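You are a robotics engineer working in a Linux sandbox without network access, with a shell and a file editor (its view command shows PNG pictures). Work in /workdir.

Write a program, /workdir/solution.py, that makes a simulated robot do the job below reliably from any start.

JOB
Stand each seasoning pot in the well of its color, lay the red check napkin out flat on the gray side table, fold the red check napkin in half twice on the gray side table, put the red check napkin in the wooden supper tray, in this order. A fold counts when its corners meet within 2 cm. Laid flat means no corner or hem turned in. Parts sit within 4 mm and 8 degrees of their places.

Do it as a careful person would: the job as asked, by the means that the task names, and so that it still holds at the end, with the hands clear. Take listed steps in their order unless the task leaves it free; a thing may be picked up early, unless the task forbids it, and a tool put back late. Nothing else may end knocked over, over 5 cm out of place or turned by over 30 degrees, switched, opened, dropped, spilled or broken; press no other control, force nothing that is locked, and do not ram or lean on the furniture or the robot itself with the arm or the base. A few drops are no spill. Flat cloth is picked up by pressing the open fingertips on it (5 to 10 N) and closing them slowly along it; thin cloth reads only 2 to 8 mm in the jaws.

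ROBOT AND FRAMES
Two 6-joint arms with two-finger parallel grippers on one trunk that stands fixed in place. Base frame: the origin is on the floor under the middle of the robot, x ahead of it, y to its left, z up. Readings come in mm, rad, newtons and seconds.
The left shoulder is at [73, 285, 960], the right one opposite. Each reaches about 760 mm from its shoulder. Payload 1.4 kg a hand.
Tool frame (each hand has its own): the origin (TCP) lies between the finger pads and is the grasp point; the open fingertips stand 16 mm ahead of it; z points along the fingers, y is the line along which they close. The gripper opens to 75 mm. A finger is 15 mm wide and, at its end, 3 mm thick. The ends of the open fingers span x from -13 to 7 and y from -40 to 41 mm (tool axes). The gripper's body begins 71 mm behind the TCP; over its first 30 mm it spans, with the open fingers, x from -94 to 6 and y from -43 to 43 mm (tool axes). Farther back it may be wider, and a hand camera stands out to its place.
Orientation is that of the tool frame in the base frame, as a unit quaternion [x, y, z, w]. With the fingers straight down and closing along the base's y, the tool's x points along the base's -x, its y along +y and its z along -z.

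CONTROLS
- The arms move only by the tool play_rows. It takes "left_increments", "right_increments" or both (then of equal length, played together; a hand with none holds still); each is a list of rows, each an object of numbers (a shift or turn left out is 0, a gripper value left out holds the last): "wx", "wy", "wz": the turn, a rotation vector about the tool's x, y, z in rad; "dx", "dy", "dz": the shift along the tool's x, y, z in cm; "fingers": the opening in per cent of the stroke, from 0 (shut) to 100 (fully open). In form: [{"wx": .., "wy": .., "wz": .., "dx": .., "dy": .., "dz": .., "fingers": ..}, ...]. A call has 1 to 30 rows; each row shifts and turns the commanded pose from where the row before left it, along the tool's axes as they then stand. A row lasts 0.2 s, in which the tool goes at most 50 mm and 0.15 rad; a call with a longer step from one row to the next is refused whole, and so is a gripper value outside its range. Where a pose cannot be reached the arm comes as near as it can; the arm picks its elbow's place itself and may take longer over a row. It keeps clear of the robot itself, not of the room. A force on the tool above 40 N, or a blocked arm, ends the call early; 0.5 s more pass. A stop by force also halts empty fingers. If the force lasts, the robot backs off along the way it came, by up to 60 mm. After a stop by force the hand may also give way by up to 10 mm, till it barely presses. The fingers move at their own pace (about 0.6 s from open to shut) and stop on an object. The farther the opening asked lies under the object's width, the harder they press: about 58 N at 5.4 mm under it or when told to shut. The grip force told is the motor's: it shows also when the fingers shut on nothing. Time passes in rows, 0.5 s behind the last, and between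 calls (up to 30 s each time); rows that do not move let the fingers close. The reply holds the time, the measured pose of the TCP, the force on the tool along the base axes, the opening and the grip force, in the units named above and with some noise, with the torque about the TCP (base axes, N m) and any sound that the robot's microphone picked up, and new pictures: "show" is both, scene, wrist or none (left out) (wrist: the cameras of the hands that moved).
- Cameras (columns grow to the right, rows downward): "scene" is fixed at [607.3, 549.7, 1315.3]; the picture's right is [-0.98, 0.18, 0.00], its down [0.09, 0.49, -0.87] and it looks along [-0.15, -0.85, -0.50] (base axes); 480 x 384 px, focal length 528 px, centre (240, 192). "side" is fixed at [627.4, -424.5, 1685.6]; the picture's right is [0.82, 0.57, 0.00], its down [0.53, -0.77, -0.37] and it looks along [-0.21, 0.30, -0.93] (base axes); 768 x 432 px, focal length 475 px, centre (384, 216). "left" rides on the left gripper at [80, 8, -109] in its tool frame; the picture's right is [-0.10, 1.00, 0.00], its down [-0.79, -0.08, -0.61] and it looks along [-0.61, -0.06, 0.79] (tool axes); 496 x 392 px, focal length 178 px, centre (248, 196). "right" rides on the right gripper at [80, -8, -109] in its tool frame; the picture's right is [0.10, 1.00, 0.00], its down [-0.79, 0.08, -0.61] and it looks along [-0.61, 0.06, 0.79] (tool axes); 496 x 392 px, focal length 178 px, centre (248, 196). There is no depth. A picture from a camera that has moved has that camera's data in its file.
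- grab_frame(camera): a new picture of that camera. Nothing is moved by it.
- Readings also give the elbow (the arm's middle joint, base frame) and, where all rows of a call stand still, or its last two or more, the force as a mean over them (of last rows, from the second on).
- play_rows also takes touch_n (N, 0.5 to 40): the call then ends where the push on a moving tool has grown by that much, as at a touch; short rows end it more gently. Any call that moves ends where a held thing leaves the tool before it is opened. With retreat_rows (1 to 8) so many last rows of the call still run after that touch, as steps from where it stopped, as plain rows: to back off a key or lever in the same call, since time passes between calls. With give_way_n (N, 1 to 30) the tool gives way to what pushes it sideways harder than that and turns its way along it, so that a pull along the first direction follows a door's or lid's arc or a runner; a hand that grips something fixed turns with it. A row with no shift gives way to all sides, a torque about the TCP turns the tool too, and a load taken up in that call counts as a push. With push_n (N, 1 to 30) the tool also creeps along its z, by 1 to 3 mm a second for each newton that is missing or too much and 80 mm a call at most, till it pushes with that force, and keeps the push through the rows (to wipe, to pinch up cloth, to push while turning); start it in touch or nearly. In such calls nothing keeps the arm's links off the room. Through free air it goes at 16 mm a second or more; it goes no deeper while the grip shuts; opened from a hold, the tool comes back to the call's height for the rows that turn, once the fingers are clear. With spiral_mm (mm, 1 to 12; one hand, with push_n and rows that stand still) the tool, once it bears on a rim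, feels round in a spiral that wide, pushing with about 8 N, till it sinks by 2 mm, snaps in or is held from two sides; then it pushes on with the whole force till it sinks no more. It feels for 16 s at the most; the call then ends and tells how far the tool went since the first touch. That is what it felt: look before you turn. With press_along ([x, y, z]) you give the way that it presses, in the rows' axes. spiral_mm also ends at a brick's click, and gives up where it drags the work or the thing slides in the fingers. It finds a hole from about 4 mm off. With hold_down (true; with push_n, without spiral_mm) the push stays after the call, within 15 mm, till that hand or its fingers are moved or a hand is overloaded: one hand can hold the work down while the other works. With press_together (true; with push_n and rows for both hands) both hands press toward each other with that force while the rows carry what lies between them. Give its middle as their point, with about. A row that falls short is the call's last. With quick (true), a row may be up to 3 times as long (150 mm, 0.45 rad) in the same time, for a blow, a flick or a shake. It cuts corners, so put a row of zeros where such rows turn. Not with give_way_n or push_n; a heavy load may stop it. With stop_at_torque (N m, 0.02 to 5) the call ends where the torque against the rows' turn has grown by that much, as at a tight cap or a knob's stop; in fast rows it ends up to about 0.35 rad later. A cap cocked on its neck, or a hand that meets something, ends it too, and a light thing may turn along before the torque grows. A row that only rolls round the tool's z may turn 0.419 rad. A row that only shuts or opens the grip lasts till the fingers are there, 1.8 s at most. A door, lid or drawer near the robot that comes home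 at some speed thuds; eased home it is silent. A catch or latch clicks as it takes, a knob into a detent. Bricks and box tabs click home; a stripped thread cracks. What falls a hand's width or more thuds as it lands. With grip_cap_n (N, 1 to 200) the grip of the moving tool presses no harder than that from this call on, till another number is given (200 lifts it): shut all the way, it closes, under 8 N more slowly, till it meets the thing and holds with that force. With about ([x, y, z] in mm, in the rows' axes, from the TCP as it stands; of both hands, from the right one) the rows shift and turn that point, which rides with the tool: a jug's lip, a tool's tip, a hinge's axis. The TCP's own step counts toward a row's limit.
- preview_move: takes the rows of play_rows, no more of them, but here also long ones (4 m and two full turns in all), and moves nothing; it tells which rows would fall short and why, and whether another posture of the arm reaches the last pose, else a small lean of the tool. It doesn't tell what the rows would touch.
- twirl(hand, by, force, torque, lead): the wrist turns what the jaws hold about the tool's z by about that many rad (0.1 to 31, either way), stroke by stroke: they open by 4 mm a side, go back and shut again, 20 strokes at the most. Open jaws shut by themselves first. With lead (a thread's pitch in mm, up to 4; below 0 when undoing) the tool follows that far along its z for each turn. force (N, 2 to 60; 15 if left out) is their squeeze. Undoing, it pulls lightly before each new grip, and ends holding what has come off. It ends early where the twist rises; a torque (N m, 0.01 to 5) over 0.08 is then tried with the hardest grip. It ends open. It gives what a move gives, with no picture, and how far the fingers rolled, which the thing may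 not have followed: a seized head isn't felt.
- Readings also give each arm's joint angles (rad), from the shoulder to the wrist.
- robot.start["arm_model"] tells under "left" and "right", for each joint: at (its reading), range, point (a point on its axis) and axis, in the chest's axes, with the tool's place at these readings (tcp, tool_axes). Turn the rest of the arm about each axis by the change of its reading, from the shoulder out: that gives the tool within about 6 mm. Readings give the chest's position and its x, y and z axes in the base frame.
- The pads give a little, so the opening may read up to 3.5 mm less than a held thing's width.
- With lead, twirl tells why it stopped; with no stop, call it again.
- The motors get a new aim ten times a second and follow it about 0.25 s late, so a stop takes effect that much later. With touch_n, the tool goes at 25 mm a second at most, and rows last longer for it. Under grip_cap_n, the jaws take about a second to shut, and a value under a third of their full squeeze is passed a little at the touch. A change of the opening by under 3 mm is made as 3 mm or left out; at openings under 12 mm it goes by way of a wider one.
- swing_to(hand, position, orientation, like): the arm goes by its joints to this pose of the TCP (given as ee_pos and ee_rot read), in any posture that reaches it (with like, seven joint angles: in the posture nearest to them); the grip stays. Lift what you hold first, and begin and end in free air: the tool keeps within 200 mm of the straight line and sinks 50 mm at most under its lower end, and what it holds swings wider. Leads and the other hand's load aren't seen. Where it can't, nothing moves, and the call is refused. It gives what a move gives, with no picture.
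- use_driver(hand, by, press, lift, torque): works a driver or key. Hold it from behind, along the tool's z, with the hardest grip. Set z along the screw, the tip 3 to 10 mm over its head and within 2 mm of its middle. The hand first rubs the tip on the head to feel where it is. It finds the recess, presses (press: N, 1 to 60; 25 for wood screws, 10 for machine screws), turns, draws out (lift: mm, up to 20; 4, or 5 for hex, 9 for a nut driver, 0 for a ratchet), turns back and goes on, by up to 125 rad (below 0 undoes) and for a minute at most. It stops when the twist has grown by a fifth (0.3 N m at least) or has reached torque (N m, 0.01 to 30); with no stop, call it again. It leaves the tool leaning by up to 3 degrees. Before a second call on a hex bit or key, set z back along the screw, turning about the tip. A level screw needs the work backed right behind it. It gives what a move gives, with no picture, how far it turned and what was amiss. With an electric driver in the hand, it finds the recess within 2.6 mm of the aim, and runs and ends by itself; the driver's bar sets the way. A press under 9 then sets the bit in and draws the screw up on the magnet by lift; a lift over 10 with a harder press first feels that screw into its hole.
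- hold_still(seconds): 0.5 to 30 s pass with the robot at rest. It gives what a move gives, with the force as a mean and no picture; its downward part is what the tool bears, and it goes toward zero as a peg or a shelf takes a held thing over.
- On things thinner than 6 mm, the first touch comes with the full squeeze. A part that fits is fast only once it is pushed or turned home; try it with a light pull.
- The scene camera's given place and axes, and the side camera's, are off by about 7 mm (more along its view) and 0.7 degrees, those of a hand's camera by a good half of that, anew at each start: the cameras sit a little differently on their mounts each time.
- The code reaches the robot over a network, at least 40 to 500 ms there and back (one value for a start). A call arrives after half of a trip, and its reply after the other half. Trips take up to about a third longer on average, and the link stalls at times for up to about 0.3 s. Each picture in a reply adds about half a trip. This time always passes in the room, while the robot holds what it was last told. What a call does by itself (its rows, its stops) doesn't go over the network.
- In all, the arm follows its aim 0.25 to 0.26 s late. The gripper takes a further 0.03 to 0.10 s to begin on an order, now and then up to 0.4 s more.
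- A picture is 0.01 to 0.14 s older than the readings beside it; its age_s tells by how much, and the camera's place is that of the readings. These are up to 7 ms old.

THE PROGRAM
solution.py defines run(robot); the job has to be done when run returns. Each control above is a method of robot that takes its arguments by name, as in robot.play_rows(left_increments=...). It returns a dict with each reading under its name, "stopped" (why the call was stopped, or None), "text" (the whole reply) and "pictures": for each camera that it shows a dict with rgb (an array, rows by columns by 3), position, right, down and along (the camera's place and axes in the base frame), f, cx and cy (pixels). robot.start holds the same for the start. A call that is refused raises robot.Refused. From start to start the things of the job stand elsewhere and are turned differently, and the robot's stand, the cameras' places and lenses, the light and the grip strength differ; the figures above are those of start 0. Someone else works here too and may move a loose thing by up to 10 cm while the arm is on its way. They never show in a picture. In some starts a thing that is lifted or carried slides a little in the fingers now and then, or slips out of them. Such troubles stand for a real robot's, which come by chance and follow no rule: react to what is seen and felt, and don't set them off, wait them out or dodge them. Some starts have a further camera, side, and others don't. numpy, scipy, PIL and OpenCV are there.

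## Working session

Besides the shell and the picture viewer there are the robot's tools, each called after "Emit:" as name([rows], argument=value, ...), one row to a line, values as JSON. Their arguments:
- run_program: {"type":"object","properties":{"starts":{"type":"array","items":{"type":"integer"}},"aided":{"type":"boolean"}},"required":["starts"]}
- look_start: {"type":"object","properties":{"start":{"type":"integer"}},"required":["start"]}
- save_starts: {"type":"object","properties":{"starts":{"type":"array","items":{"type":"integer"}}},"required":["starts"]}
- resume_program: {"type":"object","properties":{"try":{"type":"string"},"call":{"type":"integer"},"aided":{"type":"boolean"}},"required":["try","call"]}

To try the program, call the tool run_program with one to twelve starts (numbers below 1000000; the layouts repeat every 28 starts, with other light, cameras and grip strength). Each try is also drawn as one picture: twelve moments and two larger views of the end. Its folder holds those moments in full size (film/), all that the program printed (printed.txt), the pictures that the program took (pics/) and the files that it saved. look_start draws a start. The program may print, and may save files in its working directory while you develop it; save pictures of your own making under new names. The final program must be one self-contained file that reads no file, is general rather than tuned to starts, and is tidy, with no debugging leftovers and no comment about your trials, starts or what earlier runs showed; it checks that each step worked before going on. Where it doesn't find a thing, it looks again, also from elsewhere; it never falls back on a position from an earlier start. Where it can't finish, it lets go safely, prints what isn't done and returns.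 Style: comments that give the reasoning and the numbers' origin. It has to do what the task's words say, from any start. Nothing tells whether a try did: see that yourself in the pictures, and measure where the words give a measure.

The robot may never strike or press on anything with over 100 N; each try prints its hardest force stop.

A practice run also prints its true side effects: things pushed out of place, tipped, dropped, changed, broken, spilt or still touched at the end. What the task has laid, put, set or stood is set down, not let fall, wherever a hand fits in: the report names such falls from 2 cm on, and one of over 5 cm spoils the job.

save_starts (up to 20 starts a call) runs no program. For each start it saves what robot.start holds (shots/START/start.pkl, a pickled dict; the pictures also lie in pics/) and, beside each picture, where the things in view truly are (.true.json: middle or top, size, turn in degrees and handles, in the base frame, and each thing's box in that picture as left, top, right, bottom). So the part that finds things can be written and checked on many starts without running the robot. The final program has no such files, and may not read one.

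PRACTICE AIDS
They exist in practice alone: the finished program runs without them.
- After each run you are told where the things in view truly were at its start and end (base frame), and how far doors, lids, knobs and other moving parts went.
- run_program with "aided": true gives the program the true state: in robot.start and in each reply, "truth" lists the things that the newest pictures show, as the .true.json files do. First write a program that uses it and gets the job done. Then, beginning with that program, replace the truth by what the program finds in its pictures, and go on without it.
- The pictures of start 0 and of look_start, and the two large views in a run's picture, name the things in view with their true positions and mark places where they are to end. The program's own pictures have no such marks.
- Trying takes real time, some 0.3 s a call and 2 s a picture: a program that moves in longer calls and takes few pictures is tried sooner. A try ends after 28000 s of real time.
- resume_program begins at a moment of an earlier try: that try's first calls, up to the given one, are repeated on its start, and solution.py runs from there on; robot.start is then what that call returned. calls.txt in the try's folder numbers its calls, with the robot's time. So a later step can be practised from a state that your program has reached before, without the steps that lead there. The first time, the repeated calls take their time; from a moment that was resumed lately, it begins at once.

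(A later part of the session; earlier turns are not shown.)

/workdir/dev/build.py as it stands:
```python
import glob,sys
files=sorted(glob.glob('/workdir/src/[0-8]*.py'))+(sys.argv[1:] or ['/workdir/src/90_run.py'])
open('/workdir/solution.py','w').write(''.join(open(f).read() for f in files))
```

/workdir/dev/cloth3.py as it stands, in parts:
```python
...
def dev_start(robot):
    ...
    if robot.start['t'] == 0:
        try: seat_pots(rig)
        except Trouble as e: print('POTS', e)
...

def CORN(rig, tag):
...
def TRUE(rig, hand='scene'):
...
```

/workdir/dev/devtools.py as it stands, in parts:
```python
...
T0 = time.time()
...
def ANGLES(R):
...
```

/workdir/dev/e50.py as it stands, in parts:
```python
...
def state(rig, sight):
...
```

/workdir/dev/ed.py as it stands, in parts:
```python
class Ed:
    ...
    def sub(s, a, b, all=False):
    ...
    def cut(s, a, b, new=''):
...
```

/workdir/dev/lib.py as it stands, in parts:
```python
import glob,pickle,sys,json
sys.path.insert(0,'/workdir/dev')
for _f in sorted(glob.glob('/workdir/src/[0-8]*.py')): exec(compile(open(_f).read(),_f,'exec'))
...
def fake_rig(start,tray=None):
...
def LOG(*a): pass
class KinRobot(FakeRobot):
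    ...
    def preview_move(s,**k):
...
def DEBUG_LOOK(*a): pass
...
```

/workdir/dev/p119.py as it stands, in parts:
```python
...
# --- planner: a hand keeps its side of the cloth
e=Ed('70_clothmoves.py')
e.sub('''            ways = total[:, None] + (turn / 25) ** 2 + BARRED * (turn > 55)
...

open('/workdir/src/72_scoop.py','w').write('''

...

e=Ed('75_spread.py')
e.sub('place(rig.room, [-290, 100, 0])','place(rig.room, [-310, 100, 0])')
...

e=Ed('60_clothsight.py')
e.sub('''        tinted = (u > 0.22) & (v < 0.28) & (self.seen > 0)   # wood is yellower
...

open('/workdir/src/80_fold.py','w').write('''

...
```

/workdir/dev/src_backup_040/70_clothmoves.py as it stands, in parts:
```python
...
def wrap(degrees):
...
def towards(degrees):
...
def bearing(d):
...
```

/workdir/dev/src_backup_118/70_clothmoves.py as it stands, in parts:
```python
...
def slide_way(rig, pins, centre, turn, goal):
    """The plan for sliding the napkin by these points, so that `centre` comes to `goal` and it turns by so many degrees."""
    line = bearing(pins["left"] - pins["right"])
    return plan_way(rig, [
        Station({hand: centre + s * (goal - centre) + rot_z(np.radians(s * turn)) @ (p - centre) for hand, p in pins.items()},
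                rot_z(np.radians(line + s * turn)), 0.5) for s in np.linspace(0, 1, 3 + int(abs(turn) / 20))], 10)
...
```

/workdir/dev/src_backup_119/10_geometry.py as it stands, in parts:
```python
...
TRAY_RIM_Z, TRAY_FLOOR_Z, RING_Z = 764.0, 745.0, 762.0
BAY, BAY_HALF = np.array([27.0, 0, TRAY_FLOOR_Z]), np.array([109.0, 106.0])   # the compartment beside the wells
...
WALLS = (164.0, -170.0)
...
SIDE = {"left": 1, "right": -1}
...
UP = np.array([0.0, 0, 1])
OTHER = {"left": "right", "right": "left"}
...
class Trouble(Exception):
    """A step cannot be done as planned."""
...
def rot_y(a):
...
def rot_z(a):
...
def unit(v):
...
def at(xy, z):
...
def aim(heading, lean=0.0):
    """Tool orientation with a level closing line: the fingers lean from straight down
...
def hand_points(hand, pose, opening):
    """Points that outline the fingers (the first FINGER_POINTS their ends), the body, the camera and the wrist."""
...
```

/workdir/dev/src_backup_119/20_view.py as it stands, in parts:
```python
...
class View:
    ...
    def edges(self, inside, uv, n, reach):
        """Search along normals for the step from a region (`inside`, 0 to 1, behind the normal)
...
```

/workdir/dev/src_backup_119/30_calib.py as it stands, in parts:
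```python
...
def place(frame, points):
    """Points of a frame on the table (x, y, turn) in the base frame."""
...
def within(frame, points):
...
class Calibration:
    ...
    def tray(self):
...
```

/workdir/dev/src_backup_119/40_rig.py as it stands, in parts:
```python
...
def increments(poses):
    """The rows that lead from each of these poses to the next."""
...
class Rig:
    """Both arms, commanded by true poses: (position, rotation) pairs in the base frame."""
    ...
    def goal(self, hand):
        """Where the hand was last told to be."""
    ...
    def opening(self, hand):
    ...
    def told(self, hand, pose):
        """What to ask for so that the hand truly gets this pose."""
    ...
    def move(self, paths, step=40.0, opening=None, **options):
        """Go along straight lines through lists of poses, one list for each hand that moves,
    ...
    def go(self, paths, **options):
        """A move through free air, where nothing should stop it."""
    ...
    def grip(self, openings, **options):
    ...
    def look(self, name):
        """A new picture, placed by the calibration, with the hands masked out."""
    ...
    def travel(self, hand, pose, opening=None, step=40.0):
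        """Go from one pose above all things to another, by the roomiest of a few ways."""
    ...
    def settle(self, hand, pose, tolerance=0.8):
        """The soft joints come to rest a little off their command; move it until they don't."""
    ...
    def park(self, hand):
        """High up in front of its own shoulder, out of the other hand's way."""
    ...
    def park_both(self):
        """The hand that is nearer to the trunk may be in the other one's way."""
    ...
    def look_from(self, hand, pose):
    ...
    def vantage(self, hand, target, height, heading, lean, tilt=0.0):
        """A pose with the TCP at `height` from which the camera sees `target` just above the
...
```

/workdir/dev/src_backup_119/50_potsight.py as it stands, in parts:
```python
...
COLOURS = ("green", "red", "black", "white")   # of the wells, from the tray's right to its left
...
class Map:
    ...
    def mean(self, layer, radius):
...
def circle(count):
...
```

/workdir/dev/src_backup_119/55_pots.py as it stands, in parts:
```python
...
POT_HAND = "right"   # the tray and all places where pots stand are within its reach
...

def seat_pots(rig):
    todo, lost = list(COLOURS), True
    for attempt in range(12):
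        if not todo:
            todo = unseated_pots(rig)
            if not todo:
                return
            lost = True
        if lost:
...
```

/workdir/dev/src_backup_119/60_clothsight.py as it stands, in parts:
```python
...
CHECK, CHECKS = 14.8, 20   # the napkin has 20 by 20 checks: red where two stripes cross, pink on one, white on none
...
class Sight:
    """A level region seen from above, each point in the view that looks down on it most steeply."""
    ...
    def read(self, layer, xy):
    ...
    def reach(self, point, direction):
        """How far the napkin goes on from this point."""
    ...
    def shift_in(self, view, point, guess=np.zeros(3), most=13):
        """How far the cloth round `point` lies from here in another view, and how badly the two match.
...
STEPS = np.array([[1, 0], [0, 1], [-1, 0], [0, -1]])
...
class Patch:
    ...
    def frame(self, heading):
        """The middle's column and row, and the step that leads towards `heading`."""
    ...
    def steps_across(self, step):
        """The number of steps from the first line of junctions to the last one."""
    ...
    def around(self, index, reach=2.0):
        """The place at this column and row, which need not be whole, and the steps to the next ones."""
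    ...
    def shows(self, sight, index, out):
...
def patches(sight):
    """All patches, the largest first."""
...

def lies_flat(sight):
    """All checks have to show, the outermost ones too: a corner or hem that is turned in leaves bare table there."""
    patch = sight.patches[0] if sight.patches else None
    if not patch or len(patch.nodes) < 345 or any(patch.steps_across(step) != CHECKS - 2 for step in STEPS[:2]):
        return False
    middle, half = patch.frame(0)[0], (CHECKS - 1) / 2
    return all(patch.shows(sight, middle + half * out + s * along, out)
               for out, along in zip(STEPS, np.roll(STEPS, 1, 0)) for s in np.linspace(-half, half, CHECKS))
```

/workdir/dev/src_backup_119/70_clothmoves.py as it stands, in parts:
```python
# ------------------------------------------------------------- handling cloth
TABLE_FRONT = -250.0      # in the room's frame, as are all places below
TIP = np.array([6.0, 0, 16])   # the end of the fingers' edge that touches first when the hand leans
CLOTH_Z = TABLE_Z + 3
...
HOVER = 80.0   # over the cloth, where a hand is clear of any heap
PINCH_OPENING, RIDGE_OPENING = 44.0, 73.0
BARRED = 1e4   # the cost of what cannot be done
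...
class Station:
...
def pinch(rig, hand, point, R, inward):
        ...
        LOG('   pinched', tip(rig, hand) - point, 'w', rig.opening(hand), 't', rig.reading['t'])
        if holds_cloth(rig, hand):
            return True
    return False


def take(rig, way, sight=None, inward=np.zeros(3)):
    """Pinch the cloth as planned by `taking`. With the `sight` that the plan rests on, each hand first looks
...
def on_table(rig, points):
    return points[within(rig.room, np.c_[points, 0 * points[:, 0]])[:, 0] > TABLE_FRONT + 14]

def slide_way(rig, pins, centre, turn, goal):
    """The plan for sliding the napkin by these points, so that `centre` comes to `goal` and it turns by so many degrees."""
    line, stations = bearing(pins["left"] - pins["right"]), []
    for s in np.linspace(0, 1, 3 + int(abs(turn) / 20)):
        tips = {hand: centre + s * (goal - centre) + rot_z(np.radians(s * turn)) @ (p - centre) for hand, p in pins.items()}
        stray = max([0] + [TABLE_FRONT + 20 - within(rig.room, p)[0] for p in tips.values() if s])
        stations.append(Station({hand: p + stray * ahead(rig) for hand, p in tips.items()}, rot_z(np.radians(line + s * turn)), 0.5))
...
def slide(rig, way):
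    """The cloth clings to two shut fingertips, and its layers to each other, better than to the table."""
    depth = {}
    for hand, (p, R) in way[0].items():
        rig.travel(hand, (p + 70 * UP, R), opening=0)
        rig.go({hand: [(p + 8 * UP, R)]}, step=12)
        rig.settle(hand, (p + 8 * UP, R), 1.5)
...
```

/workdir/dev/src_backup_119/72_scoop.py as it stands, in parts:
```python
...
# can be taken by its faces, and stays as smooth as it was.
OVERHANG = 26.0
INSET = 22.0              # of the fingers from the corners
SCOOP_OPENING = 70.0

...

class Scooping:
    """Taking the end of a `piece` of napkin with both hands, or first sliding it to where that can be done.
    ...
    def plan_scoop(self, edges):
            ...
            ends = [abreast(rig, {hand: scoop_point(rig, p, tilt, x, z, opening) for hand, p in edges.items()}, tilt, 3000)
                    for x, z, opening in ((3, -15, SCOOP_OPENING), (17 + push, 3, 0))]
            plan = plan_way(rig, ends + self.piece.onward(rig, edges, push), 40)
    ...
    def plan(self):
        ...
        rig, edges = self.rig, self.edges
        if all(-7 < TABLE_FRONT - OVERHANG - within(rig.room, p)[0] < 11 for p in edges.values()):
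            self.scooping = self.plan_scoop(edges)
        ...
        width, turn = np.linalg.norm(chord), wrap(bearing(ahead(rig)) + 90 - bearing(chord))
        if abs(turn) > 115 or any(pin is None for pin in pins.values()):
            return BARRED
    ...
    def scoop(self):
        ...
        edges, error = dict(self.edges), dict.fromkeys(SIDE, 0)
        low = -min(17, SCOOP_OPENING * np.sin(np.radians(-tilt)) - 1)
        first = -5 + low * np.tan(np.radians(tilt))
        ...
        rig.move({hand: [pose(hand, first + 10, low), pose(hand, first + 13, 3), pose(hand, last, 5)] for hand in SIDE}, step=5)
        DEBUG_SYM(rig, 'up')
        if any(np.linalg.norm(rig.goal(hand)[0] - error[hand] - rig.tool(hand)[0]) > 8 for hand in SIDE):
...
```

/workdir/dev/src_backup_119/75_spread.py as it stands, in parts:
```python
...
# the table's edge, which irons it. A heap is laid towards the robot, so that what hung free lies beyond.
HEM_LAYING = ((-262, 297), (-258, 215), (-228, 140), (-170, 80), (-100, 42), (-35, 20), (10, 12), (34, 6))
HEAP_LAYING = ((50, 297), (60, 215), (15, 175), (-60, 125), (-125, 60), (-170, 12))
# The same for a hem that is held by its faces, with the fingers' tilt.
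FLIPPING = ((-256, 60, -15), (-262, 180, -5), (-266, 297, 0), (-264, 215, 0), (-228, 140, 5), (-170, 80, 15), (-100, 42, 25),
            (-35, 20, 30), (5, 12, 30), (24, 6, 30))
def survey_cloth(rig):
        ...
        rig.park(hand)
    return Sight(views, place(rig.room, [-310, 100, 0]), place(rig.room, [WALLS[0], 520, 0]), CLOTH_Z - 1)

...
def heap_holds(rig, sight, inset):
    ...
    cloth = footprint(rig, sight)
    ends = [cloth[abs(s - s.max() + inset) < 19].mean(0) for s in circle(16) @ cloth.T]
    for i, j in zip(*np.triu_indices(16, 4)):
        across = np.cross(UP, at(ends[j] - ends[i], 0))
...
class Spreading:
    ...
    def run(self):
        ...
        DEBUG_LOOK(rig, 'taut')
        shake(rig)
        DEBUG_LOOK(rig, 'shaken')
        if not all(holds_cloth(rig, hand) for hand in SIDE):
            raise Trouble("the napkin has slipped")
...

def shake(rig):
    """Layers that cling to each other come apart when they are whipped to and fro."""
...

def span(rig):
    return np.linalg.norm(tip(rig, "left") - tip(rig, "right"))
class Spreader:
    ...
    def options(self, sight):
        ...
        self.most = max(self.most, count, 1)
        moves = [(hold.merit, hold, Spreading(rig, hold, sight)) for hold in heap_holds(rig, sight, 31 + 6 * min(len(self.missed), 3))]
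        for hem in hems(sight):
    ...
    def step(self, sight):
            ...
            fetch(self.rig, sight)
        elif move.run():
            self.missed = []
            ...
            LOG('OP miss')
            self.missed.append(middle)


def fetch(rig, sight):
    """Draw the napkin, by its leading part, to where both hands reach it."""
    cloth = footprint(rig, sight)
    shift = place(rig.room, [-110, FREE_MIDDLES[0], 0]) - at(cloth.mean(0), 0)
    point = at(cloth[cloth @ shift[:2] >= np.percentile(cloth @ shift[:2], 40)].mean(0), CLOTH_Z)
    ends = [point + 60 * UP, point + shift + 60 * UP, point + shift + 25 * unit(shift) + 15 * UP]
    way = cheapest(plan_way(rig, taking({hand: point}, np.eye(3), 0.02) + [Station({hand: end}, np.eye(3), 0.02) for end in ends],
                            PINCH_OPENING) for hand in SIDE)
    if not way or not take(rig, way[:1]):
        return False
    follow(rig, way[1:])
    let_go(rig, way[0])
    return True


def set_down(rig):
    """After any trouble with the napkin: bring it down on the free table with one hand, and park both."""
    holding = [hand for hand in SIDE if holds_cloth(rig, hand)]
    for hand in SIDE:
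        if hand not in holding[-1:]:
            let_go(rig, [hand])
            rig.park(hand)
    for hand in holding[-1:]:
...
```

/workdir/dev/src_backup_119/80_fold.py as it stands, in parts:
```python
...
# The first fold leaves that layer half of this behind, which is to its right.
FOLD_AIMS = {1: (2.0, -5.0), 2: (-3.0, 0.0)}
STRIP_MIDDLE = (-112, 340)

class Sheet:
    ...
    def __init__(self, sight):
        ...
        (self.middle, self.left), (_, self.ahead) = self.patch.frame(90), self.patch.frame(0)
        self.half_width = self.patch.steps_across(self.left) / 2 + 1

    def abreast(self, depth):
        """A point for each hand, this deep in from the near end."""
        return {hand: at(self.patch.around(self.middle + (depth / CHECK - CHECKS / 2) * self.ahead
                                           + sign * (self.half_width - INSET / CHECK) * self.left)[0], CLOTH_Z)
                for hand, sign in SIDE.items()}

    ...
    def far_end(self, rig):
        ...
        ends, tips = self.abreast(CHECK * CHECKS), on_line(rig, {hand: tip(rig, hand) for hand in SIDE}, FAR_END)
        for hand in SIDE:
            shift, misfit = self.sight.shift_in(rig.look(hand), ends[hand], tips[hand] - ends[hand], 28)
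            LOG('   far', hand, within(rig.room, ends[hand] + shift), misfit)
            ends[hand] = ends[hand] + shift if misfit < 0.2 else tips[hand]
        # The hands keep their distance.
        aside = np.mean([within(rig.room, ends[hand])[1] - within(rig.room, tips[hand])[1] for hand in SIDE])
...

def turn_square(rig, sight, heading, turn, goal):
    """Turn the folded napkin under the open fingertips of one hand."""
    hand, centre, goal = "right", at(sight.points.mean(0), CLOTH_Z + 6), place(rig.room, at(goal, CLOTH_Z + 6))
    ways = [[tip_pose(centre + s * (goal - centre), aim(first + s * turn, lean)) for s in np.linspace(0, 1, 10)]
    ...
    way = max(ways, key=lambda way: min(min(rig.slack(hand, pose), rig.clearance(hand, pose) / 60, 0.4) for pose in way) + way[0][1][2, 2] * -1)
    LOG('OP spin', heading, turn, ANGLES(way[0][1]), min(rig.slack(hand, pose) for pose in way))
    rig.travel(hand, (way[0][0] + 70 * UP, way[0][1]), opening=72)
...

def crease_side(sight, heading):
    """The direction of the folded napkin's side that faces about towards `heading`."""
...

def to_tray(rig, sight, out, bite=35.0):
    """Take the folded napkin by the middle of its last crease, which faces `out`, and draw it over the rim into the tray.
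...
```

```bash
cd /workdir && cat > dev/p120.py <<'EOF'
import sys; sys.path.insert(0, '/workdir/dev')
from ed import Ed
e = Ed('60_clothsight.py')
e.cut('def lies_flat(sight):', None, '''def lies_flat(sight):
    """All checks have to show, the outermost ones too: a corner or hem that is turned in leaves bare table there.
    A single one away from the corners may be lost in a shadow."""
    patch = sight.patches[0] if sight.patches else None
    if not patch or len(patch.nodes) < 345 or any(patch.steps_across(step) != CHECKS - 2 for step in STEPS[:2]):
        return False
    middle, half = patch.frame(0)[0], (CHECKS - 1) / 2
    missing = [s for out, along in zip(STEPS, np.roll(STEPS, 1, 0)) for s in np.linspace(-half, half, CHECKS)
               if not patch.shows(sight, middle + half * out + s * along, out)]
    return len(missing) < 2 and all(abs(s) < half - 1 for s in missing)


def count_folds(sight):
    """How often the napkin is folded in half, as its upper layer and its area tell; None if it lies in any other way.
    There is room for two lines of junctions to be lost in a crease or over the table's edge."""
    if not sight.patches:
        return None
    patch, share = sight.patches[0], sight.area / (CHECK * CHECKS) ** 2
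    sides = sorted(patch.steps_across(step) + 2 for step in STEPS[:2])
    for folds, due in enumerate(([20, 20], [10, 20], [10, 10])):
        if (abs(np.subtract(sides, due)).max() <= 2 and len(patch.nodes) > 0.78 * np.prod(np.subtract(sides, 1))
                and 0.87 < share * 2 ** folds < 1.1 + 0.1 * folds):
            return folds
    return None


def turned_by(before, after):
    """How far the twice folded napkin has turned between two sights. It has a red and a white corner, so all sides look different."""
    offsets, stripes = before.points - before.points.mean(0), before.stripes[before.cloth > 0]
    return min(range(-180, 180, 3), key=lambda turn: np.mean(
        (after.read(after.stripes, after.points.mean(0) + offsets @ rot_z(np.radians(turn))[:2, :2].T) - stripes) ** 2))
''')

e = Ed('70_clothmoves.py')
e.sub('TABLE_FRONT = -250.0 ', 'TABLE_FRONT = -258.0 ')
e.sub('> TABLE_FRONT + 14]', '> TABLE_FRONT + 22]')
e.sub('TABLE_FRONT + 20 - within', 'TABLE_FRONT + 24 - within')
e.sub('PINCH_OPENING, RIDGE_OPENING = 44.0, 73.0', 'PINCH_OPENING = 44.0')
e.sub('''    line, stations = bearing(pins["left"] - pins["right"]), []
''', '''    line = bearing(pins["left"] - pins["right"])
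    stations = [Station({hand: p + 70 * UP for hand, p in pins.items()}, rot_z(np.radians(line)), 0.5)]
''')
e.sub('''    depth = {}
    for hand, (p, R) in way[0].items():
        rig.travel(hand, (p + 70 * UP, R), opening=0)
''', '''    depth, (above, *way) = {}, way
    for hand, (p, R) in way[0].items():
        rig.travel(hand, above[hand], opening=0)
''')

e = Ed('72_scoop.py')
e.sub('OVERHANG = 26.0', 'OVERHANG = 24.0').sub('SCOOP_OPENING = 70.0', 'SCOOP_OPENING = 73.0')
e.sub('''class Scooping:''', '''def scoop_depth(tilt):
    """How low the outer fingertip gets: under the drooping end, if the inner one can stay over the table."""
    return -min(28, SCOOP_OPENING * np.sin(np.radians(-tilt)) - 3)


class Scooping:''')
e.sub('((3, -15, SCOOP_OPENING), (17 + push, 3, 0))', '((-4, scoop_depth(tilt), SCOOP_OPENING), (17 + push, 3, 0))')
e.sub('all(-7 < TABLE_FRONT - OVERHANG - within(rig.room, p)[0] < 11 for', 'all(abs(TABLE_FRONT - OVERHANG - within(rig.room, p)[0]) < 7 for')
e.sub('abs(turn) > 115', 'abs(turn) > 55')
e.cut('        low = -min(17', "        DEBUG_SYM(rig, 'up')", '''        low, last = scoop_depth(tilt), 21 + push - (tilt + 28) / 3

        def pose(hand, x, z, opening=SCOOP_OPENING):
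            return tip_pose(scoop_point(rig, edges[hand], tilt, x, z, opening) + error[hand], turns[hand])

        def up_the_face(hand):
            face = TABLE_FRONT - within(rig.room, edges[hand])[0]
            return [pose(hand, face - gap, max(z, low)) for gap, z in ((7, low), (4, -14), (3, 2))]

        for hand in SIDE:
            rig.travel(hand, pose(hand, -2, 50), opening=SCOOP_OPENING)
            shift, misfit = self.piece.sight.shift_in(rig.look(hand), edges[hand] + 45 * ahead(rig))
            LOG('   close', hand, shift[:2], round(misfit, 2))
            # The slanting view misjudges the shift along the edge.
            edges[hand] = edges[hand] + (misfit < 0.25) * (shift @ ahead(rig)) * ahead(rig)
            rig.go({hand: [pose(hand, -7, 8), pose(hand, -7, -8), pose(hand, 3, low)]}, step=10)
            rig.settle(hand, pose(hand, 3, low), 1.2)
            error[hand] = rig.goal(hand)[0] - pose(hand, 3, low)[0]
        DEBUG_SYM(rig, 'low')
        rig.move({hand: up_the_face(hand) + [pose(hand, last, 5)] for hand in SIDE}, step=5)
''')

e = Ed('75_spread.py')
e.sub('HEM_LAYING = ((-262, 297), (-258, 215), (-228, 140),', 'HEM_LAYING = ((-272, 297), (-268, 225), (-232, 145),')
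e.sub('(-262, 180, -5), (-266, 297, 0), (-264, 215, 0), (-228, 140, 5),', '(-266, 180, -5), (-274, 297, 0), (-270, 225, 0), (-232, 145, 5),')
e.sub('place(rig.room, [-310, 100, 0]), place(rig.room, [WALLS[0], 520, 0])', 'place(rig.room, [-310, 100, 0]), place(rig.room, [WALLS[0], 522, 0])')
e.sub('''    ends = [cloth[abs(s - s.max() + inset) < 19].mean(0) for s in circle(16) @ cloth.T]
''', '''    if not len(cloth):
        return
    ends = [cloth[np.argsort(abs(s.max() - s - np.clip((np.ptp(s) - 105) / 2, 25, inset)))[:len(cloth) // 6 + 1]].mean(0)
            for s in circle(16) @ cloth.T]
''')
e.sub('''        shake(rig)
        DEBUG_LOOK(rig, 'shaken')
''', '')
e.cut('def shake(rig):', 'def span(rig):', '''class Peeling:
    """Opening a neatly folded napkin by its far side. Fingers that shut across an edge get the upper half only."""

    def __init__(self, rig, sight):
        patch = sight.patches[0]
        (middle, left), out = patch.frame(90), side_facing(sight, 0)
        aside = max(patch.steps_across(left) / 2 + 1 - CORNER_INSET / CHECK, 3.2) * left
        points = [at(patch.around(middle + sign * aside)[0], CLOTH_Z) for sign in SIDE.values()]
        self.rig, self.way = rig, None
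        self.hold = Hold(600, [p + (sight.reach(p, out) - 10) * out for p in points], out, True)
        self.tips = dict(zip(SIDE, self.hold.points))

    def plan(self):
        rig, middle = self.rig, at(self.hold.middle, CLOTH_Z)
        width, y = np.linalg.norm(self.tips["left"] - self.tips["right"]), np.clip(within(rig.room, middle)[1], 313, 352)
        ends = {hand: place(rig.room, [0, y + sign * width / 2, CLOTH_Z]) for hand, sign in SIDE.items()}
        plan = plan_way(rig, taking(self.tips, rot_z(np.radians(bearing(self.hold.out) + 90)), 20)
                        + carrying(rig, self.tips, ((0, 40, 0), (-50, 140, 0)))
                        + carrying(rig, ends, ((-230, 240, 0),) + FLIPPING[2:]), PINCH_OPENING)
        cost, self.way = plan or (BARRED, None)
        return cost

    def run(self):
        LOG('OP peel')
        if not take(self.rig, self.way[:2]):
            return False
        follow(self.rig, self.way[2:], step=15)
        let_go(self.rig, SIDE)
        return True


''')
e.sub('heap_holds(rig, sight, 31 + 6 * min(len(self.missed), 3))]', '''heap_holds(rig, sight, 42 + 6 * min(len(self.missed), 2))]
        if count_folds(sight) and rig.dice.random() < 0.6:
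            peeling = Peeling(rig, sight)
            moves.append((peeling.hold.merit, peeling.hold, peeling))''')
e.cut('''        elif move.run():''', 'def fetch', '''            return
        self.missed.append(middle)
        if move.run():
            self.missed = []
        else: LOG('OP miss')


''')
e.cut('def fetch', 'def set_down', '''def fetch(rig, sight):
    """Draw the napkin, by its leading part, to where both hands reach it."""
    cloth = footprint(rig, sight)
    if not len(cloth):
        return False
    shift = place(rig.room, [-110, FREE_MIDDLES[0], 0]) - at(cloth.mean(0), 0)
    leading = cloth[cloth @ shift[:2] >= np.percentile(cloth @ shift[:2], rig.dice.uniform(0, 60))]
    point = at(leading[np.linalg.norm(leading - leading.mean(0), axis=1).argmin()], sight.plane.z + 1)
    for lift in (130, 60):
        ends = [point + lift * UP, point + shift + lift * UP, point + shift + 25 * unit(shift) + 15 * UP]
        way = cheapest(plan_way(rig, taking({hand: point}, np.eye(3), 0.02) + [Station({hand: end}, np.eye(3), 0.02) for end in ends],
                                PINCH_OPENING) for hand in SIDE)
        if way:
            break
    if not way or not take(rig, way[:1]):
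        return False
    follow(rig, way[1:])
    let_go(rig, way[0])
    return True


''')

e = Ed('80_fold.py')
e.sub('''        self.half_width = self.patch.steps_across(self.left) / 2 + 1
''', '''        self.half_width = self.patch.steps_across(self.left) / 2 + 1
        # Lines of junctions that are not seen lie at the near end, over the table's edge, unless the cloth goes on at the far one.
        steps = self.patch.steps_across(self.ahead)
        last, way = self.patch.around(self.middle + steps / 2 * self.ahead)
        beyond = np.clip(round(sight.reach(last, self.ahead @ way) / CHECK - 1.2), 0, max(CHECKS - 2 - steps, 0))
        self.middle = self.middle + (steps / 2 + beyond + 1 - CHECKS / 2) * self.ahead
''')
e.sub('FOLD_AIMS = {1: (2.0, -5.0), 2: (-3.0, 0.0)}', 'FOLD_AIMS = {1: (3.0, -4.0), 2: (-2.0, 0.0)}')
e.cut('''        for hand in SIDE:
            shift, misfit = self.sight.shift_in(rig.look(hand), ends''', '''        # The hands keep their''', '''        shifts = {}
        for hand in SIDE:
            shift, misfit = self.sight.shift_in(rig.look(hand), ends[hand], tips[hand] - ends[hand], 28)
            LOG('   far', hand, within(rig.room, ends[hand] + shift), misfit)
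            if misfit < 0.2:
                shifts[hand] = shift
        ends = {hand: end + shifts.get(hand, shifts.get(OTHER[hand], tips[hand] - end)) for hand, end in ends.items()}
''')
e.sub('def turn_square(rig, sight, heading, turn, goal):', 'def turn_square(rig, sight, turn):')
e.sub('place(rig.room, at(goal, CLOTH_Z + 6))', 'place(rig.room, at(SQUARE_MIDDLE, CLOTH_Z + 6))')
e.sub("LOG('OP spin', heading, turn,", "LOG('OP spin', turn,")
e.sub('STRIP_MIDDLE = (-112, 340)', 'STRIP_MIDDLE, SQUARE_MIDDLE = (-112, 340), (-82, 317)')
e.cut('def crease_side', 'def to_tray')
e.sub('''    if holds_cloth(rig, hand):
        follow(rig, plan[1][1:], step=12)
    DEBUG_SYM(rig, 'in')
    let_go(rig, [hand], 24)
    return True
''', '''    taken = holds_cloth(rig, hand)
    if taken:
        follow(rig, plan[1][1:], step=12)
    DEBUG_SYM(rig, 'in')
    let_go(rig, [hand], 24)
    return taken


def survey_bay(rig):
    """The tray's large compartment, and the table up to a hand's width before it."""
    poses = [rig.vantage("right", place(rig.cal.tray, BAY + offset), 950, heading, 5) for offset, heading in (([0, 50, 0], 10), ([20, -20, 0], 0))]
    rig.grip({"right": 75})
    views = [rig.look_from("right", pose) for pose in poses if pose]
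    rig.park("right")
    return Sight(views, *(place(rig.cal.tray, BAY + corner) for corner in ([-112, -125, 0], [125, 190, 0])), TRAY_FLOOR_Z + 5)


def lies_in_bay(rig, sight):
    inside = abs(within(rig.cal.tray, np.c_[sight.points, 0 * sight.points[:, 0]]) - BAY)[:, :2] < BAY_HALF + 5
    return count_folds(sight) == 2 and inside.all(1).mean() > 0.97
''')
e = Ed('60_clothsight.py')
e.sub('def turned_by(', '''def side_facing(sight, heading):
    """The direction of the upper layer's side that faces about towards `heading`."""
    middle, step = sight.patches[0].frame(heading)
    return unit(at(step @ sight.patches[0].around(middle, 3)[1], 0))


def turned_by(''')

e = Ed('55_pots.py')
e.sub('''def seat_pots(rig):
    todo, lost = list(COLOURS), True
''', '''def seat_pots(rig, todo):
    """Seat the pots of these colours, and any others that turn out not to be in their wells."""
    todo, lost = list(todo), True
''')
e.sub('''            if not todo:
                return
''', '''            if not todo:
                rig.handled = None
                rig.grip({POT_HAND: 75}, grip_cap_n=200)
                return rig.park(POT_HAND)
''')
EOF
python3 dev/p120.py && cat > src/85_napkin.py <<'EOF'


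# ------------------------------------------------------------------- the job
PATIENCE = 8        # steps without a new fold after which the napkin is spread afresh; a failed one counts twice
TIME_LIMIT = 5000   # s


class Napkin:
    """The napkin's way from the heap into the tray. Each step begins with a new look, which also checks the step before."""

    def __init__(self, rig):
        self.rig, self.spreader = rig, Spreader(rig)
        self.folds = None    # since it was last seen lying flat; None if it has to be spread
        self.steps = 0       # since `folds` last changed
        self.crease = None   # the bearing of the second crease, and the sight in which it has that

    def judge(self, sight):
        folds = count_folds(sight)
        if lies_flat(sight):
            folds = 0
        elif self.folds is None or folds not in (self.folds, self.folds + 1):
            folds = None
        self.steps = self.steps + 1 if folds == self.folds else 0
        self.folds = folds if self.steps < PATIENCE else None
        if self.folds == 2:
            heading = self.crease[0] + turned_by(self.crease[1], sight) if self.steps else 180
            self.crease = bearing(side_facing(sight, heading)), sight
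        if self.folds is not None:
            self.spreader = Spreader(self.rig)

    def step(self):
        """True once it lies folded in the tray."""
        rig = self.rig
        sight = survey_cloth(rig)
        DEBUG_STATE(rig, self, sight)
        if sight.area < 0.08 * (CHECK * CHECKS) ** 2:
            sight = survey_bay(rig)
            DEBUG_STATE(rig, self, sight, 'bay')
            if self.folds == 2 and lies_in_bay(rig, sight):
                return True
            self.folds = None
            fetch(rig, sight)
            return False
        self.judge(sight)
        DEBUG_JUDGED(rig, self, sight)
        if self.folds is None:
            self.spreader.step(sight)
        elif not self.advance(sight):
            self.steps += 1
        return False

    def advance(self, sight):
        """False if the next step could not be made."""
        rig, patch = self.rig, sight.patches[0]
        if self.folds < 2:
            lengthwise = patch.steps_across(patch.frame(0)[1]) > 13
            return fold(rig, sight) if lengthwise else turn_strip(rig, sight)
        # The hand draws the napkin by its crease, so that has to face the tray.
        facing = wrap(self.crease[0] - np.degrees(rig.cal.tray[2]))
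        if -110 < facing < -32 and self.steps != 5:
            return to_tray(rig, sight, towards(self.crease[0]))
        return turn_square(rig, sight, wrap(-45 - facing))


def stow_napkin(rig):
    napkin = Napkin(rig)
    while rig.reading["t"] < TIME_LIMIT and not DEBUG_LATE(napkin):
        try:
            if napkin.step():
                return
        except Trouble as trouble:
            DEBUG_TROUBLE(trouble)
            napkin.steps += 1
            set_down(rig)
    raise Trouble("the napkin is not " + {None: "laid flat", 0: "folded", 1: "folded twice", 2: "in the tray"}[napkin.folds])
EOF
cat > dev/e60.py <<'EOF'


LIMIT = 2100
HIST = []
def DEBUG_SYM(rig, tag):
    if tag == 'up': return
    c = within(rig.room, TRUE(rig) + [3, 0, 0]) - [0, 0, 740]
    LOG('  ', tag, 'w', rig.opening('left'), rig.opening('right'), 'tips', *[within(rig.room, tip(rig, h)) - [0, 0, 740] for h in SIDE], c.round().astype(int).tolist())
    if tag in ('down', 'low'): rig.look('left'); rig.look('right')
def DEBUG_STATE(rig, napkin, sight, tag=None):
    rig.corners = None; d = CORN(rig, tag or 'op%d' % len(HIST))
    if tag: HIST.append(f'BAY{d} {count_folds(sight)} {lies_in_bay(rig, sight) if sight.area else None}')
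def DEBUG_JUDGED(rig, napkin, sight):
    c = rig.corners; f = napkin.folds
    if c is None: HIST.append('?'); return
    d = np.sort(np.linalg.norm(c[:, None] - c[None], axis=2)[np.triu_indices(4, 1)])
    kind, value = {None: ('open', rig.open), 0: ('flat', d[0]), 1: ('strip', d[1]), 2: ('square', d[5])}[f]
    HIST.append(f'{kind[:2]}{value:.0f}' if f is not None else str(value)); LOG('STATE', kind, value, [len(p.nodes) for p in sight.patches][:3], 'folds', count_folds(sight), 'area', round(sight.area / 296 ** 2, 2), 'steps', napkin.steps, napkin.crease and round(napkin.crease[0]))
def DEBUG_LATE(napkin): return time.time() - T0 > LIMIT + 600 * (napkin.folds is not None)
def DEBUG_TROUBLE(e): LOG('TROUBLE', e); HIST.append('(' + str(e)[:40] + ')')
def run(robot):
    rig = dev_start(robot)
    try: stow_napkin(rig); HIST.append('DONE')
    except Trouble as e: HIST.append('END ' + str(e))
    print(*HIST)
EOF
sed -i 's/try: seat_pots(rig)/try: seat_pots(rig, COLOURS)/' dev/cloth3.py
python3 dev/build.py dev/devtools.py dev/cloth3.py dev/e60.py && cat dev/lib.py | head -30 && cd dev && time python3 t60.py
```

```text
import glob,pickle,sys,json
sys.path.insert(0,'/workdir/dev')
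for _f in sorted(glob.glob('/workdir/src/[0-8]*.py')): exec(compile(open(_f).read(),_f,'exec'))
np.set_printoptions(precision=2,suppress=True,linewidth=170)
from mont import mont
def truth_of(i):
    th={}
    for f in glob.glob(f'/workdir/shots/{i}/pics/*.true.json'):
        for t in json.load(open(f))['things']: th[t['name']+('_top' if 'top' in t else '')]=t
    return th
def load_view(f):
    d=pickle.load(open(f,'rb'));v=View(d['name'],d['picture'],d['reading']);v.camera=d['camera'];v.d=d;v.file=f
    if v.name in SIDE: v.tool=d['tool'];v.hide_hand(v.tool,v.opening)
    v.truth={t['name']:t for t in d['truth'] or [] if 'centre' in t}
    return v
def bgr(im): return np.clip(im[...,::-1],0,255).astype(np.uint8)
def ortho(v,x0,x1,y0,y1,res=1.,z=742):
    X,Y=np.meshgrid(np.arange(x1,x0,-res),np.arange(y1,y0,-res),indexing='ij')
    im=bgr(sample(v.image,v.project(np.stack([X,Y,0*X+z],-1)))*1.3).copy()
    for x in range(int(x0)//50*50+50,int(x1),50):
        for y in range(int(y0)//50*50+50,int(y1),50): cv2.circle(im,(int((y1-y)/res),int((x1-x)/res)),1,(255,255,0),-1)
        cv2.putText(im,str(x),(0,int((x1-x)/res)),0,.35,(255,255,0))
    for y in range(int(y0)//50*50+50,int(y1),50): cv2.putText(im,str(y),(int((y1-y)/res)-10,im.shape[0]-3),0,.35,(255,255,0))
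    n=v.truth.get('red check napkin')
    if n:
        for i,c in enumerate(n['own_corners']):
            c=v.on_plane(v.project(np.array(c,float)),z);cv2.putText(im,str(i),(int((y1-c[1])/res)+3,int((x1-c[0])/res)),0,.4,(0,255,0));cv2.circle(im,(int((y1-c[1])/res),int((x1-c[0])/res)),2,(0,255,0),-1)
    return im
class FakeRobot:
    def __init__(s, fixed):
580
   -380
   h252 [(66, -28, 0), (66, -28, 0), (61, -28, 0)]
   h190 [(73, -28, 0), (68, -28, 0), (68, -28, 0)]
   h130 [(119, -21, 0), (119, -21, 0), (95, -21, 0)]
   s252 [(23, -28, 0), (21, -28, 0), (21, -28, 0)]
   s104 [(127, -15, 12), (111, -15, 12), (114, -15, 12)]
530
   -330
   h252 [(59, -21, 0), (57, -21, 0), (58, -21, 0)]
   h190 [(61, -21, 0), (61, -21, 0), (61, -21, 0)]
   h130 [(84, -21, 0), (86, -28, 0), (82, -21, 0)]
   s252 [(32, -21, 0), (31, -21, 0), (32, -21, 0)]
   s104 [(130, -15, 12), (108, -15, 12), (114, -15, 12)]
480
   -330
   h252 [None, None, None]
   h190 [None, None, None]
   h130 [None, None, None]
   s252 [None, None, None]
   s104 [None, None, None]
530
   -480
   h252 [(93, -21, 0), (93, -21, 0), (96, -21, 0)]
   h190 [(117, -21, 0), (101, -21, 0), (88, -21, 0)]
   h130 [(129, -21, 0), (170, -15, 12), (103, -21, 0)]
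   s252 [(51, -21, 0), (49, -21, 0), (47, -21, 0)]
   s104 [(128, -15, 12), (116, -15, 12), (123, -15, 12)]
580
   -330
   h252 [(57, -28, 0), (57, -28, 0), (56, -28, 0)]
   h190 [(60, -28, 0), (60, -28, 0), (62, -28, 0)]
   h130 [(96, -21, 0), (93, -21, 0), (91, -21, 0)]
   s252 [(17, -28, 0), (21, -28, 0), (21, -28, 0)]
   s104 [(127, -15, 12), (109, -15, 12), (114, -15, 12)]
580
   -480
   h252 [(161, -28, 0), (162, -28, 0), (205, -28, 0)]
   h190 [(143, -28, 0), (153, -28, 0), (164, -28, 0)]
   h130 [(145, -21, 0), (160, -21, 0), (186, -21, 0)]
   s252 [(32, -28, 0), (34, -28, 0), (30, -28, 0)]
   s104 [(117, -15, 12), (114, -15, 12), (116, -15, 12)]
real	1m34.199s
user	2m13.420s
sys	0m12.730s
```

```bash
cd /workdir/dev && cat > t71.py <<'EOF'
from sights import *
class P:
    def __init__(s,rig,w,kind): s.rig,s.w=rig,w; s.onward=lambda r,p,push:(Hem.onward if kind=='h' else Sheet.onward)(s,r,p,push)
rig=fake_rig(112,[483,-333,0])
for kind,w in (('h',252),('s',252),('s',104)):
  for tilt,push in ((-21,10),(-15,12),(-12,20),(-8,20),(-5,24)):
    edges={h:place(rig.room,[TABLE_FRONT-OVERHANG,335+s*w/2,CLOTH_Z]) for h,s in SIDE.items()}
    ends = [abreast(rig, {hand: scoop_point(rig, p, tilt, x, z, opening) for hand, p in edges.items()}, tilt, 3000) for x, z, opening in ((-4, scoop_depth(tilt), SCOOP_OPENING), (17 + push, 3, 0))]
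    st=ends+P(rig,w,kind).onward(rig,edges,push)
    print(kind,w,tilt,push,[[ (len(c[0]), round(c[1].min()) if len(c[0]) else None) for c in [s.choices(rig,h,40,0) for h in SIDE]] for s in st[:6]], (lambda p: p and round(p[0]))(plan_way(rig,st,40)))
EOF
python3 t71.py
```

```text
h 252 -21 10 [[(73, 558), (73, 558)], [(77, 559), (81, 559)], [(151, 0), (153, 0)], [(136, 0), (141, 0)], [(334, 1), (347, 1)], [(216, 0), (225, 0)]] 2353
h 252 -15 12 [[(98, 556), (100, 435)], [(101, 434), (104, 434)], [(155, 0), (156, 0)], [(139, 0), (143, 0)], [(338, 1), (353, 1)], [(219, 0), (229, 0)]] 1896
h 252 -12 20 [[(105, 556), (110, 433)], [(130, 5), (133, 5)], [(179, 0), (184, 0)], [(156, 0), (162, 0)], [(342, 1), (358, 1)], [(243, 0), (250, 0)]] 1031
h 252 -8 20 [[(130, 3), (129, 3)], [(142, 1), (144, 1)], [(179, 0), (184, 0)], [(156, 0), (162, 0)], [(342, 1), (358, 1)], [(243, 0), (250, 0)]] 37
h 252 -5 24 [[(139, 0), (137, 0)], [(157, 0), (159, 0)], [(188, 0), (197, 0)], [(167, 0), (177, 0)], [(351, 1), (361, 1)], [(254, 0), (260, 0)]] 30
s 252 -21 10 [[(73, 558), (73, 558)], [(77, 559), (81, 559)], [(151, 0), (153, 0)], [(148, 0), (155, 0)], [(272, 0), (285, 0)], [(500, 0), (532, 0)]] 2328
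s 252 -15 12 [[(98, 556), (100, 435)], [(101, 434), (104, 434)], [(155, 0), (156, 0)], [(155, 0), (162, 0)], [(275, 0), (288, 0)], [(500, 0), (532, 0)]] 1871
s 252 -12 20 [[(105, 556), (110, 433)], [(130, 5), (133, 5)], [(179, 0), (184, 0)], [(182, 0), (188, 0)], [(312, 0), (318, 0)], [(500, 0), (532, 0)]] 1008
s 252 -8 20 [[(130, 3), (129, 3)], [(142, 1), (144, 1)], [(179, 0), (184, 0)], [(182, 0), (188, 0)], [(312, 0), (318, 0)], [(500, 0), (532, 0)]] 14
s 252 -5 24 [[(139, 0), (137, 0)], [(157, 0), (159, 0)], [(188, 0), (197, 0)], [(193, 0), (197, 0)], [(332, 0), (339, 0)], [(500, 0), (532, 0)]] 7
s 104 -21 10 [[(79, 558), (86, 558)], [(87, 559), (94, 559)], [(166, 0), (181, 0)], [(174, 0), (180, 0)], [(296, 0), (305, 0)], [(530, 0), (530, 0)]] None
s 104 -15 12 [[(109, 556), (115, 432)], [(112, 432), (118, 431)], [(169, 0), (184, 0)], [(180, 0), (184, 0)], [(302, 0), (312, 0)], [(530, 0), (530, 0)]] 1949
s 104 -12 20 [[(113, 556), (123, 431)], [(141, 4), (150, 4)], [(199, 0), (217, 0)], [(206, 0), (216, 0)], [(341, 0), (352, 0)], [(530, 0), (530, 0)]] 1093
s 104 -8 20 [[(136, 2), (141, 2)], [(148, 1), (155, 1)], [(199, 0), (217, 0)], [(206, 0), (216, 0)], [(341, 0), (352, 0)], [(530, 0), (530, 0)]] 41
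s 104 -5 24 [[(141, 0), (144, 0)], [(163, 0), (167, 0)], [(211, 0), (228, 0)], [(215, 0), (226, 0)], [(363, 0), (372, 0)], [(530, 0), (530, 0)]] 36
```

```bash
cd /workdir && ls runs | grep -E '^02[0-3]'; head -c 2500 runs/021_start2/printed.txt; grep -l preview dev/*.py
```

```text
020_start7
021_start2
022_start2
023_start1
023_start16
023_start2
023_start7
every row is in reach ['stopped', 'text', 'every row is in reach', 'pictures']
every row is in reach ['stopped', 'text', 'every row is in reach', 'pictures']
every row is in reach ['stopped', 'text', 'every row is in reach', 'pictures']
dev/e8.py
dev/lib.py
```

```bash
cd /workdir && cat > dev/e61.py <<'EOF'


TRUNK_X = 0
def run(robot):
    rig = Rig(robot); rig.cal.state[:3] = [483, -333, 0]; rig.room = rig.cal.tray.copy()
    rig.park_both()
    for y in (335, 380):
      for w in (252, 104):
        for tilt in (-12, -15, -21, -28):
            edges = {h: place(rig.room, [TABLE_FRONT - OVERHANG, y + s * w / 2, CLOTH_Z]) for h, s in SIDE.items()}
            ends = [abreast(rig, {hand: scoop_point(rig, p, tilt, x, z, 73) for hand, p in edges.items()}, tilt, 3000) for x, z in ((-7, 50), (-7, scoop_depth(tilt)))]
            plan = plan_way(rig, ends, 73)
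            if not plan: print(y, w, tilt, 'no plan'); continue
            ps = paths(plan[1])
            text = robot.preview_move(**{hand + "_increments": increments([rig.command[hand]] + [rig.told(hand, pose) for pose in poses]) for hand, poses in ps.items()})["text"]
            print(y, w, tilt, round(plan[0]), [ANGLES(ps[h][1][1]) for h in SIDE], [round(hand_points(h, ps[h][1], 73)[:, 0].min()) for h in SIDE], text[:170])
EOF
python3 dev/build.py dev/devtools.py dev/cloth3.py dev/e61.py
```

```text
(no output)
```

Emit:
run_program(starts=[6], aided=true)

```text
start 6: the program ran to its end; ended at 7 s after 18 calls; force stops 0; side effects: none; picture: runs/121_start6/film.png
truly, at the start (base frame, mm): white seasoning pot middle [245.0, -316.0, 768.0], turned -4.0 degrees; black seasoning pot middle [294.0, -382.0, 768.0], turned 66.0 degrees; red seasoning pot middle [256.0, -237.0, 768.0], turned -7.0 degrees; green seasoning pot middle [297.0, -172.0, 768.0], turned -3.0 degrees; red check napkin middle [423.0, 13.0, 761.0], its own corners [[377.0, 27.0, 741.0], [411.0, -65.0, 741.0], [456.0, -42.0, 742.0], [459.0, 134.0, 741.0]], 21% lying open; gray side table top [435.0, 115.0, 740.0], turned -90.0 degrees; wooden supper tray top [507.0, -330.0, 745.0], turned -90.0 degrees; wooden supper tray middle [480.0, -330.0, 752.0], turned -90.0 degrees; piston ring middle [370.0, 220.0, 744.0], turned -90.0 degrees; roll of ground lamb middle [460.0, 217.0, 777.0], turned -90.0 degrees; small ceramic coaster middle [460.0, 217.0, 743.0], turned 0.0 degrees; piston middle [375.0, 305.0, 757.0], turned -90.0 degrees; stuffer barrel middle [460.0, 299.0, 782.0], turned -90.0 degrees; hand wheel middle [297.0, 335.0, 747.0], turned -90.0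 degrees
truly, at the end (base frame, mm): white seasoning pot middle [245.0, -316.0, 768.0], turned -4.0 degrees; black seasoning pot middle [294.0, -382.0, 768.0], turned 66.0 degrees; red seasoning pot middle [256.0, -237.0, 768.0], turned -7.0 degrees; green seasoning pot middle [297.0, -172.0, 768.0], turned -3.0 degrees; red check napkin middle [423.0, 13.0, 761.0], its own corners [[377.0, 27.0, 741.0], [411.0, -65.0, 741.0], [456.0, -42.0, 742.0], [459.0, 134.0, 741.0]], 21% lying open; gray side table top [435.0, 115.0, 740.0], turned -90.0 degrees; wooden supper tray top [507.0, -330.0, 745.0], turned -90.0 degrees; hand wheel middle [297.0, 335.0, 747.0], turned -90.0 degrees; stuffing nozzle middle [300.0, 432.0, 750.0], turned 0.0 degrees; piston middle [375.0, 305.0, 757.0], turned -90.0 degrees; piston ring middle [370.0, 220.0, 744.0], turned -90.0 degrees; stuffer barrel middle [460.0, 299.0, 782.0], turned -90.0 degrees; stuffer base middle [423.0, 435.0, 820.0], turned -90.0 degrees; roll of ground lamb middle [460.0, 217.0, 777.0], turned -90.0 degrees; wooden supper tray middle [480.0, -330.0, 752.0], turned -90.0 degrees; small ceramic coaster middle [460.0, 217.0, 743.0], turned 0.0 degrees
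 body; short by 40.0 mm and 0.209 rad; no clear posture reaches the last pose from here; it doe
335 104 -15 14 [(-90, 31), (90, 46)] [141, 142] left hand would fall short: row 1, 2 (row 1: the arm would meet the robot's body; short by 46.0 mm and 0.244 rad; no clear posture reaches the last pose from here; it doe
335 104 -21 639 [(-90, 34), (84, 40)] [122, 146] left hand would fall short: row 1, 2 (row 1: the arm would meet the robot's body; short by 195.0 mm and 1.047 rad; no clear posture reaches the last pose from here)
right
335 104 -28 647 [(-90, 39), (84, 42)] [98, 132] left hand would fall short: row 1, 2 (row 1: the arm would meet the robot's body; short by 209.0 mm and 1.152 rad; no clear posture reaches the last pose from here)
right
380 252 -12 4 [(-90, 13), (90, 23)] [145, 146] left hand would fall short: row 1, 2 (row 1: the arm would meet the robot's body; short by 24.0 mm and 0.157 rad; no clear posture reaches the last pose from here; it doe
380 252 -15 4 [(-90, 16), (90, 25)] [137, 139] left hand would fall short: row 1, 2 (row 1: the arm would meet the robot's body; short by 30.0 mm and 0.192 rad; no clear posture reaches the last pose from here; it doe
380 252 -21 7 [(-90, 21), (90, 29)] [123, 120] left hand would fall short: row 1, 2 (row 1: the arm would meet the robot's body; short by 39.0 mm and 0.279 rad; no clear posture reaches the last pose from here; it doe
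380 252 -28 11 [(-90, 28), (90, 34)] [99, 96] left hand would fall short: row 1, 2 (row 1: the arm would meet the robot's body; short by 46.0 mm and 0.332 rad; no clear posture reaches the last pose from here)
right 
380 104 -12 9 [(-90, 30), (90, 45)] [148, 148] left hand would fall short: row 1, 2 (row 1: the arm would meet the robot's body; short by 37.0 mm and 0.209 rad; no clear posture reaches the last pose from here; it doe
380 104 -15 11 [(-90, 31), (90, 46)] [141, 142] left hand would fall short: row 1, 2 (row 1: the arm would meet the robot's body; short by 42.0 mm and 0.244 rad; no clear posture reaches the last pose from here; it doe
380 104 -21 22 [(-90, 41), (90, 41)] [129, 124] left hand would fall short: row 1, 2 (row 1: the arm would meet the robot's body; short by 49.0 mm and 0.297 rad; no clear posture reaches the last pose from here)
right 
380 104 -28 656 [(-84, 42), (90, 39)] [132, 97] left hand would fall short: row 1, 2 (row 1: the arm would meet the robot's body; short by 181.0 mm and 1.082 rad; no clear posture reaches the last pose from here; it do
```

```bash
cd /workdir && grep -A1 '^3[38]' runs/121_start6/printed.txt | grep '^3' | head -6 | cut -c1-260; grep -h 'OP scoop' runs/1*_start{6,118}/log.txt 2>/dev/null | head; ls runs | grep -E 'start(6|34|62|90|118)$'
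```

```text
335 252 -12 0 [(-90, 17), (90, 17)] [145, 145] left hand would fall short: row 1, 2 (row 1: the arm would meet the robot's body; short by 28.0 mm and 0.157 rad; no clear posture reaches the last pose from here; it doe
335 252 -15 0 [(-90, 19), (90, 19)] [138, 138] left hand would fall short: row 1, 2 (row 1: the arm would meet the robot's body; short by 34.0 mm and 0.192 rad; no clear posture reaches the last pose from here; it doe
335 252 -21 3 [(-90, 24), (90, 24)] [121, 121] left hand would fall short: row 1, 2 (row 1: the arm would meet the robot's body; short by 43.0 mm and 0.262 rad; no clear posture reaches the last pose from here)
335 252 -28 12 [(-90, 28), (90, 34)] [97, 97] left hand would fall short: row 1, 2 (row 1: the arm would meet the robot's body; short by 147.0 mm and 0.908 rad; no clear posture reaches the last pose from here)
335 104 -12 11 [(-90, 30), (90, 45)] [148, 148] left hand would fall short: row 1, 2 (row 1: the arm would meet the robot's body; short by 40.0 mm and 0.209 rad; no clear posture reaches the last pose from here; it doe
335 104 -15 14 [(-90, 31), (90, 46)] [141, 142] left hand would fall short: row 1, 2 (row 1: the arm would meet the robot's body; short by 46.0 mm and 0.244 rad; no clear posture reaches the last pose from here; it doe
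006_start6
039_start6
040_start6
041_start6
042_start6
043_start6
118_start118
121_start6
```

```bash
cd /workdir && cat > dev/e61.py <<'EOF'


def run(robot):
    rig = Rig(robot); rig.cal.state[:3] = [483, -333, 0]; rig.room = rig.cal.tray.copy()
    rig.park_both(); h = 'left'
    for y in (0, 60, 130, 170):
      for lean in (5, 20, 35, 50):
        out = []
        for tilt in (0, -8, -15, -24):
            R = rot_y(np.radians(tilt)) @ aim(-90, lean)
            poses = [tip_pose(np.array([x, y, 745.]), R) for x in (380, 160)]
            try: text = robot.preview_move(**{h + "_increments": increments([rig.command[h]] + poses)})["text"]
            except Exception as e: out.append(str(e)[:30]); continue
            m = re.search(r'row (\d): ([^;]*); short by ([\d.]+)', text)
            if not m: out.append('ok'); continue
            x = 160 + float(m.group(3)); pts = hand_points(h, tip_pose(np.array([x, y, 745.]), R), 75); k = pts[:, 0].argmin()
            out.append(f"r{m.group(1)} {m.group(2)[-6:]} x{x:.0f} {pts[k].round().astype(int).tolist()}")
        print(y, lean, *out, sep=' | ')
EOF
python3 dev/build.py dev/devtools.py dev/cloth3.py dev/e61.py
```

```text
(no output)
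```

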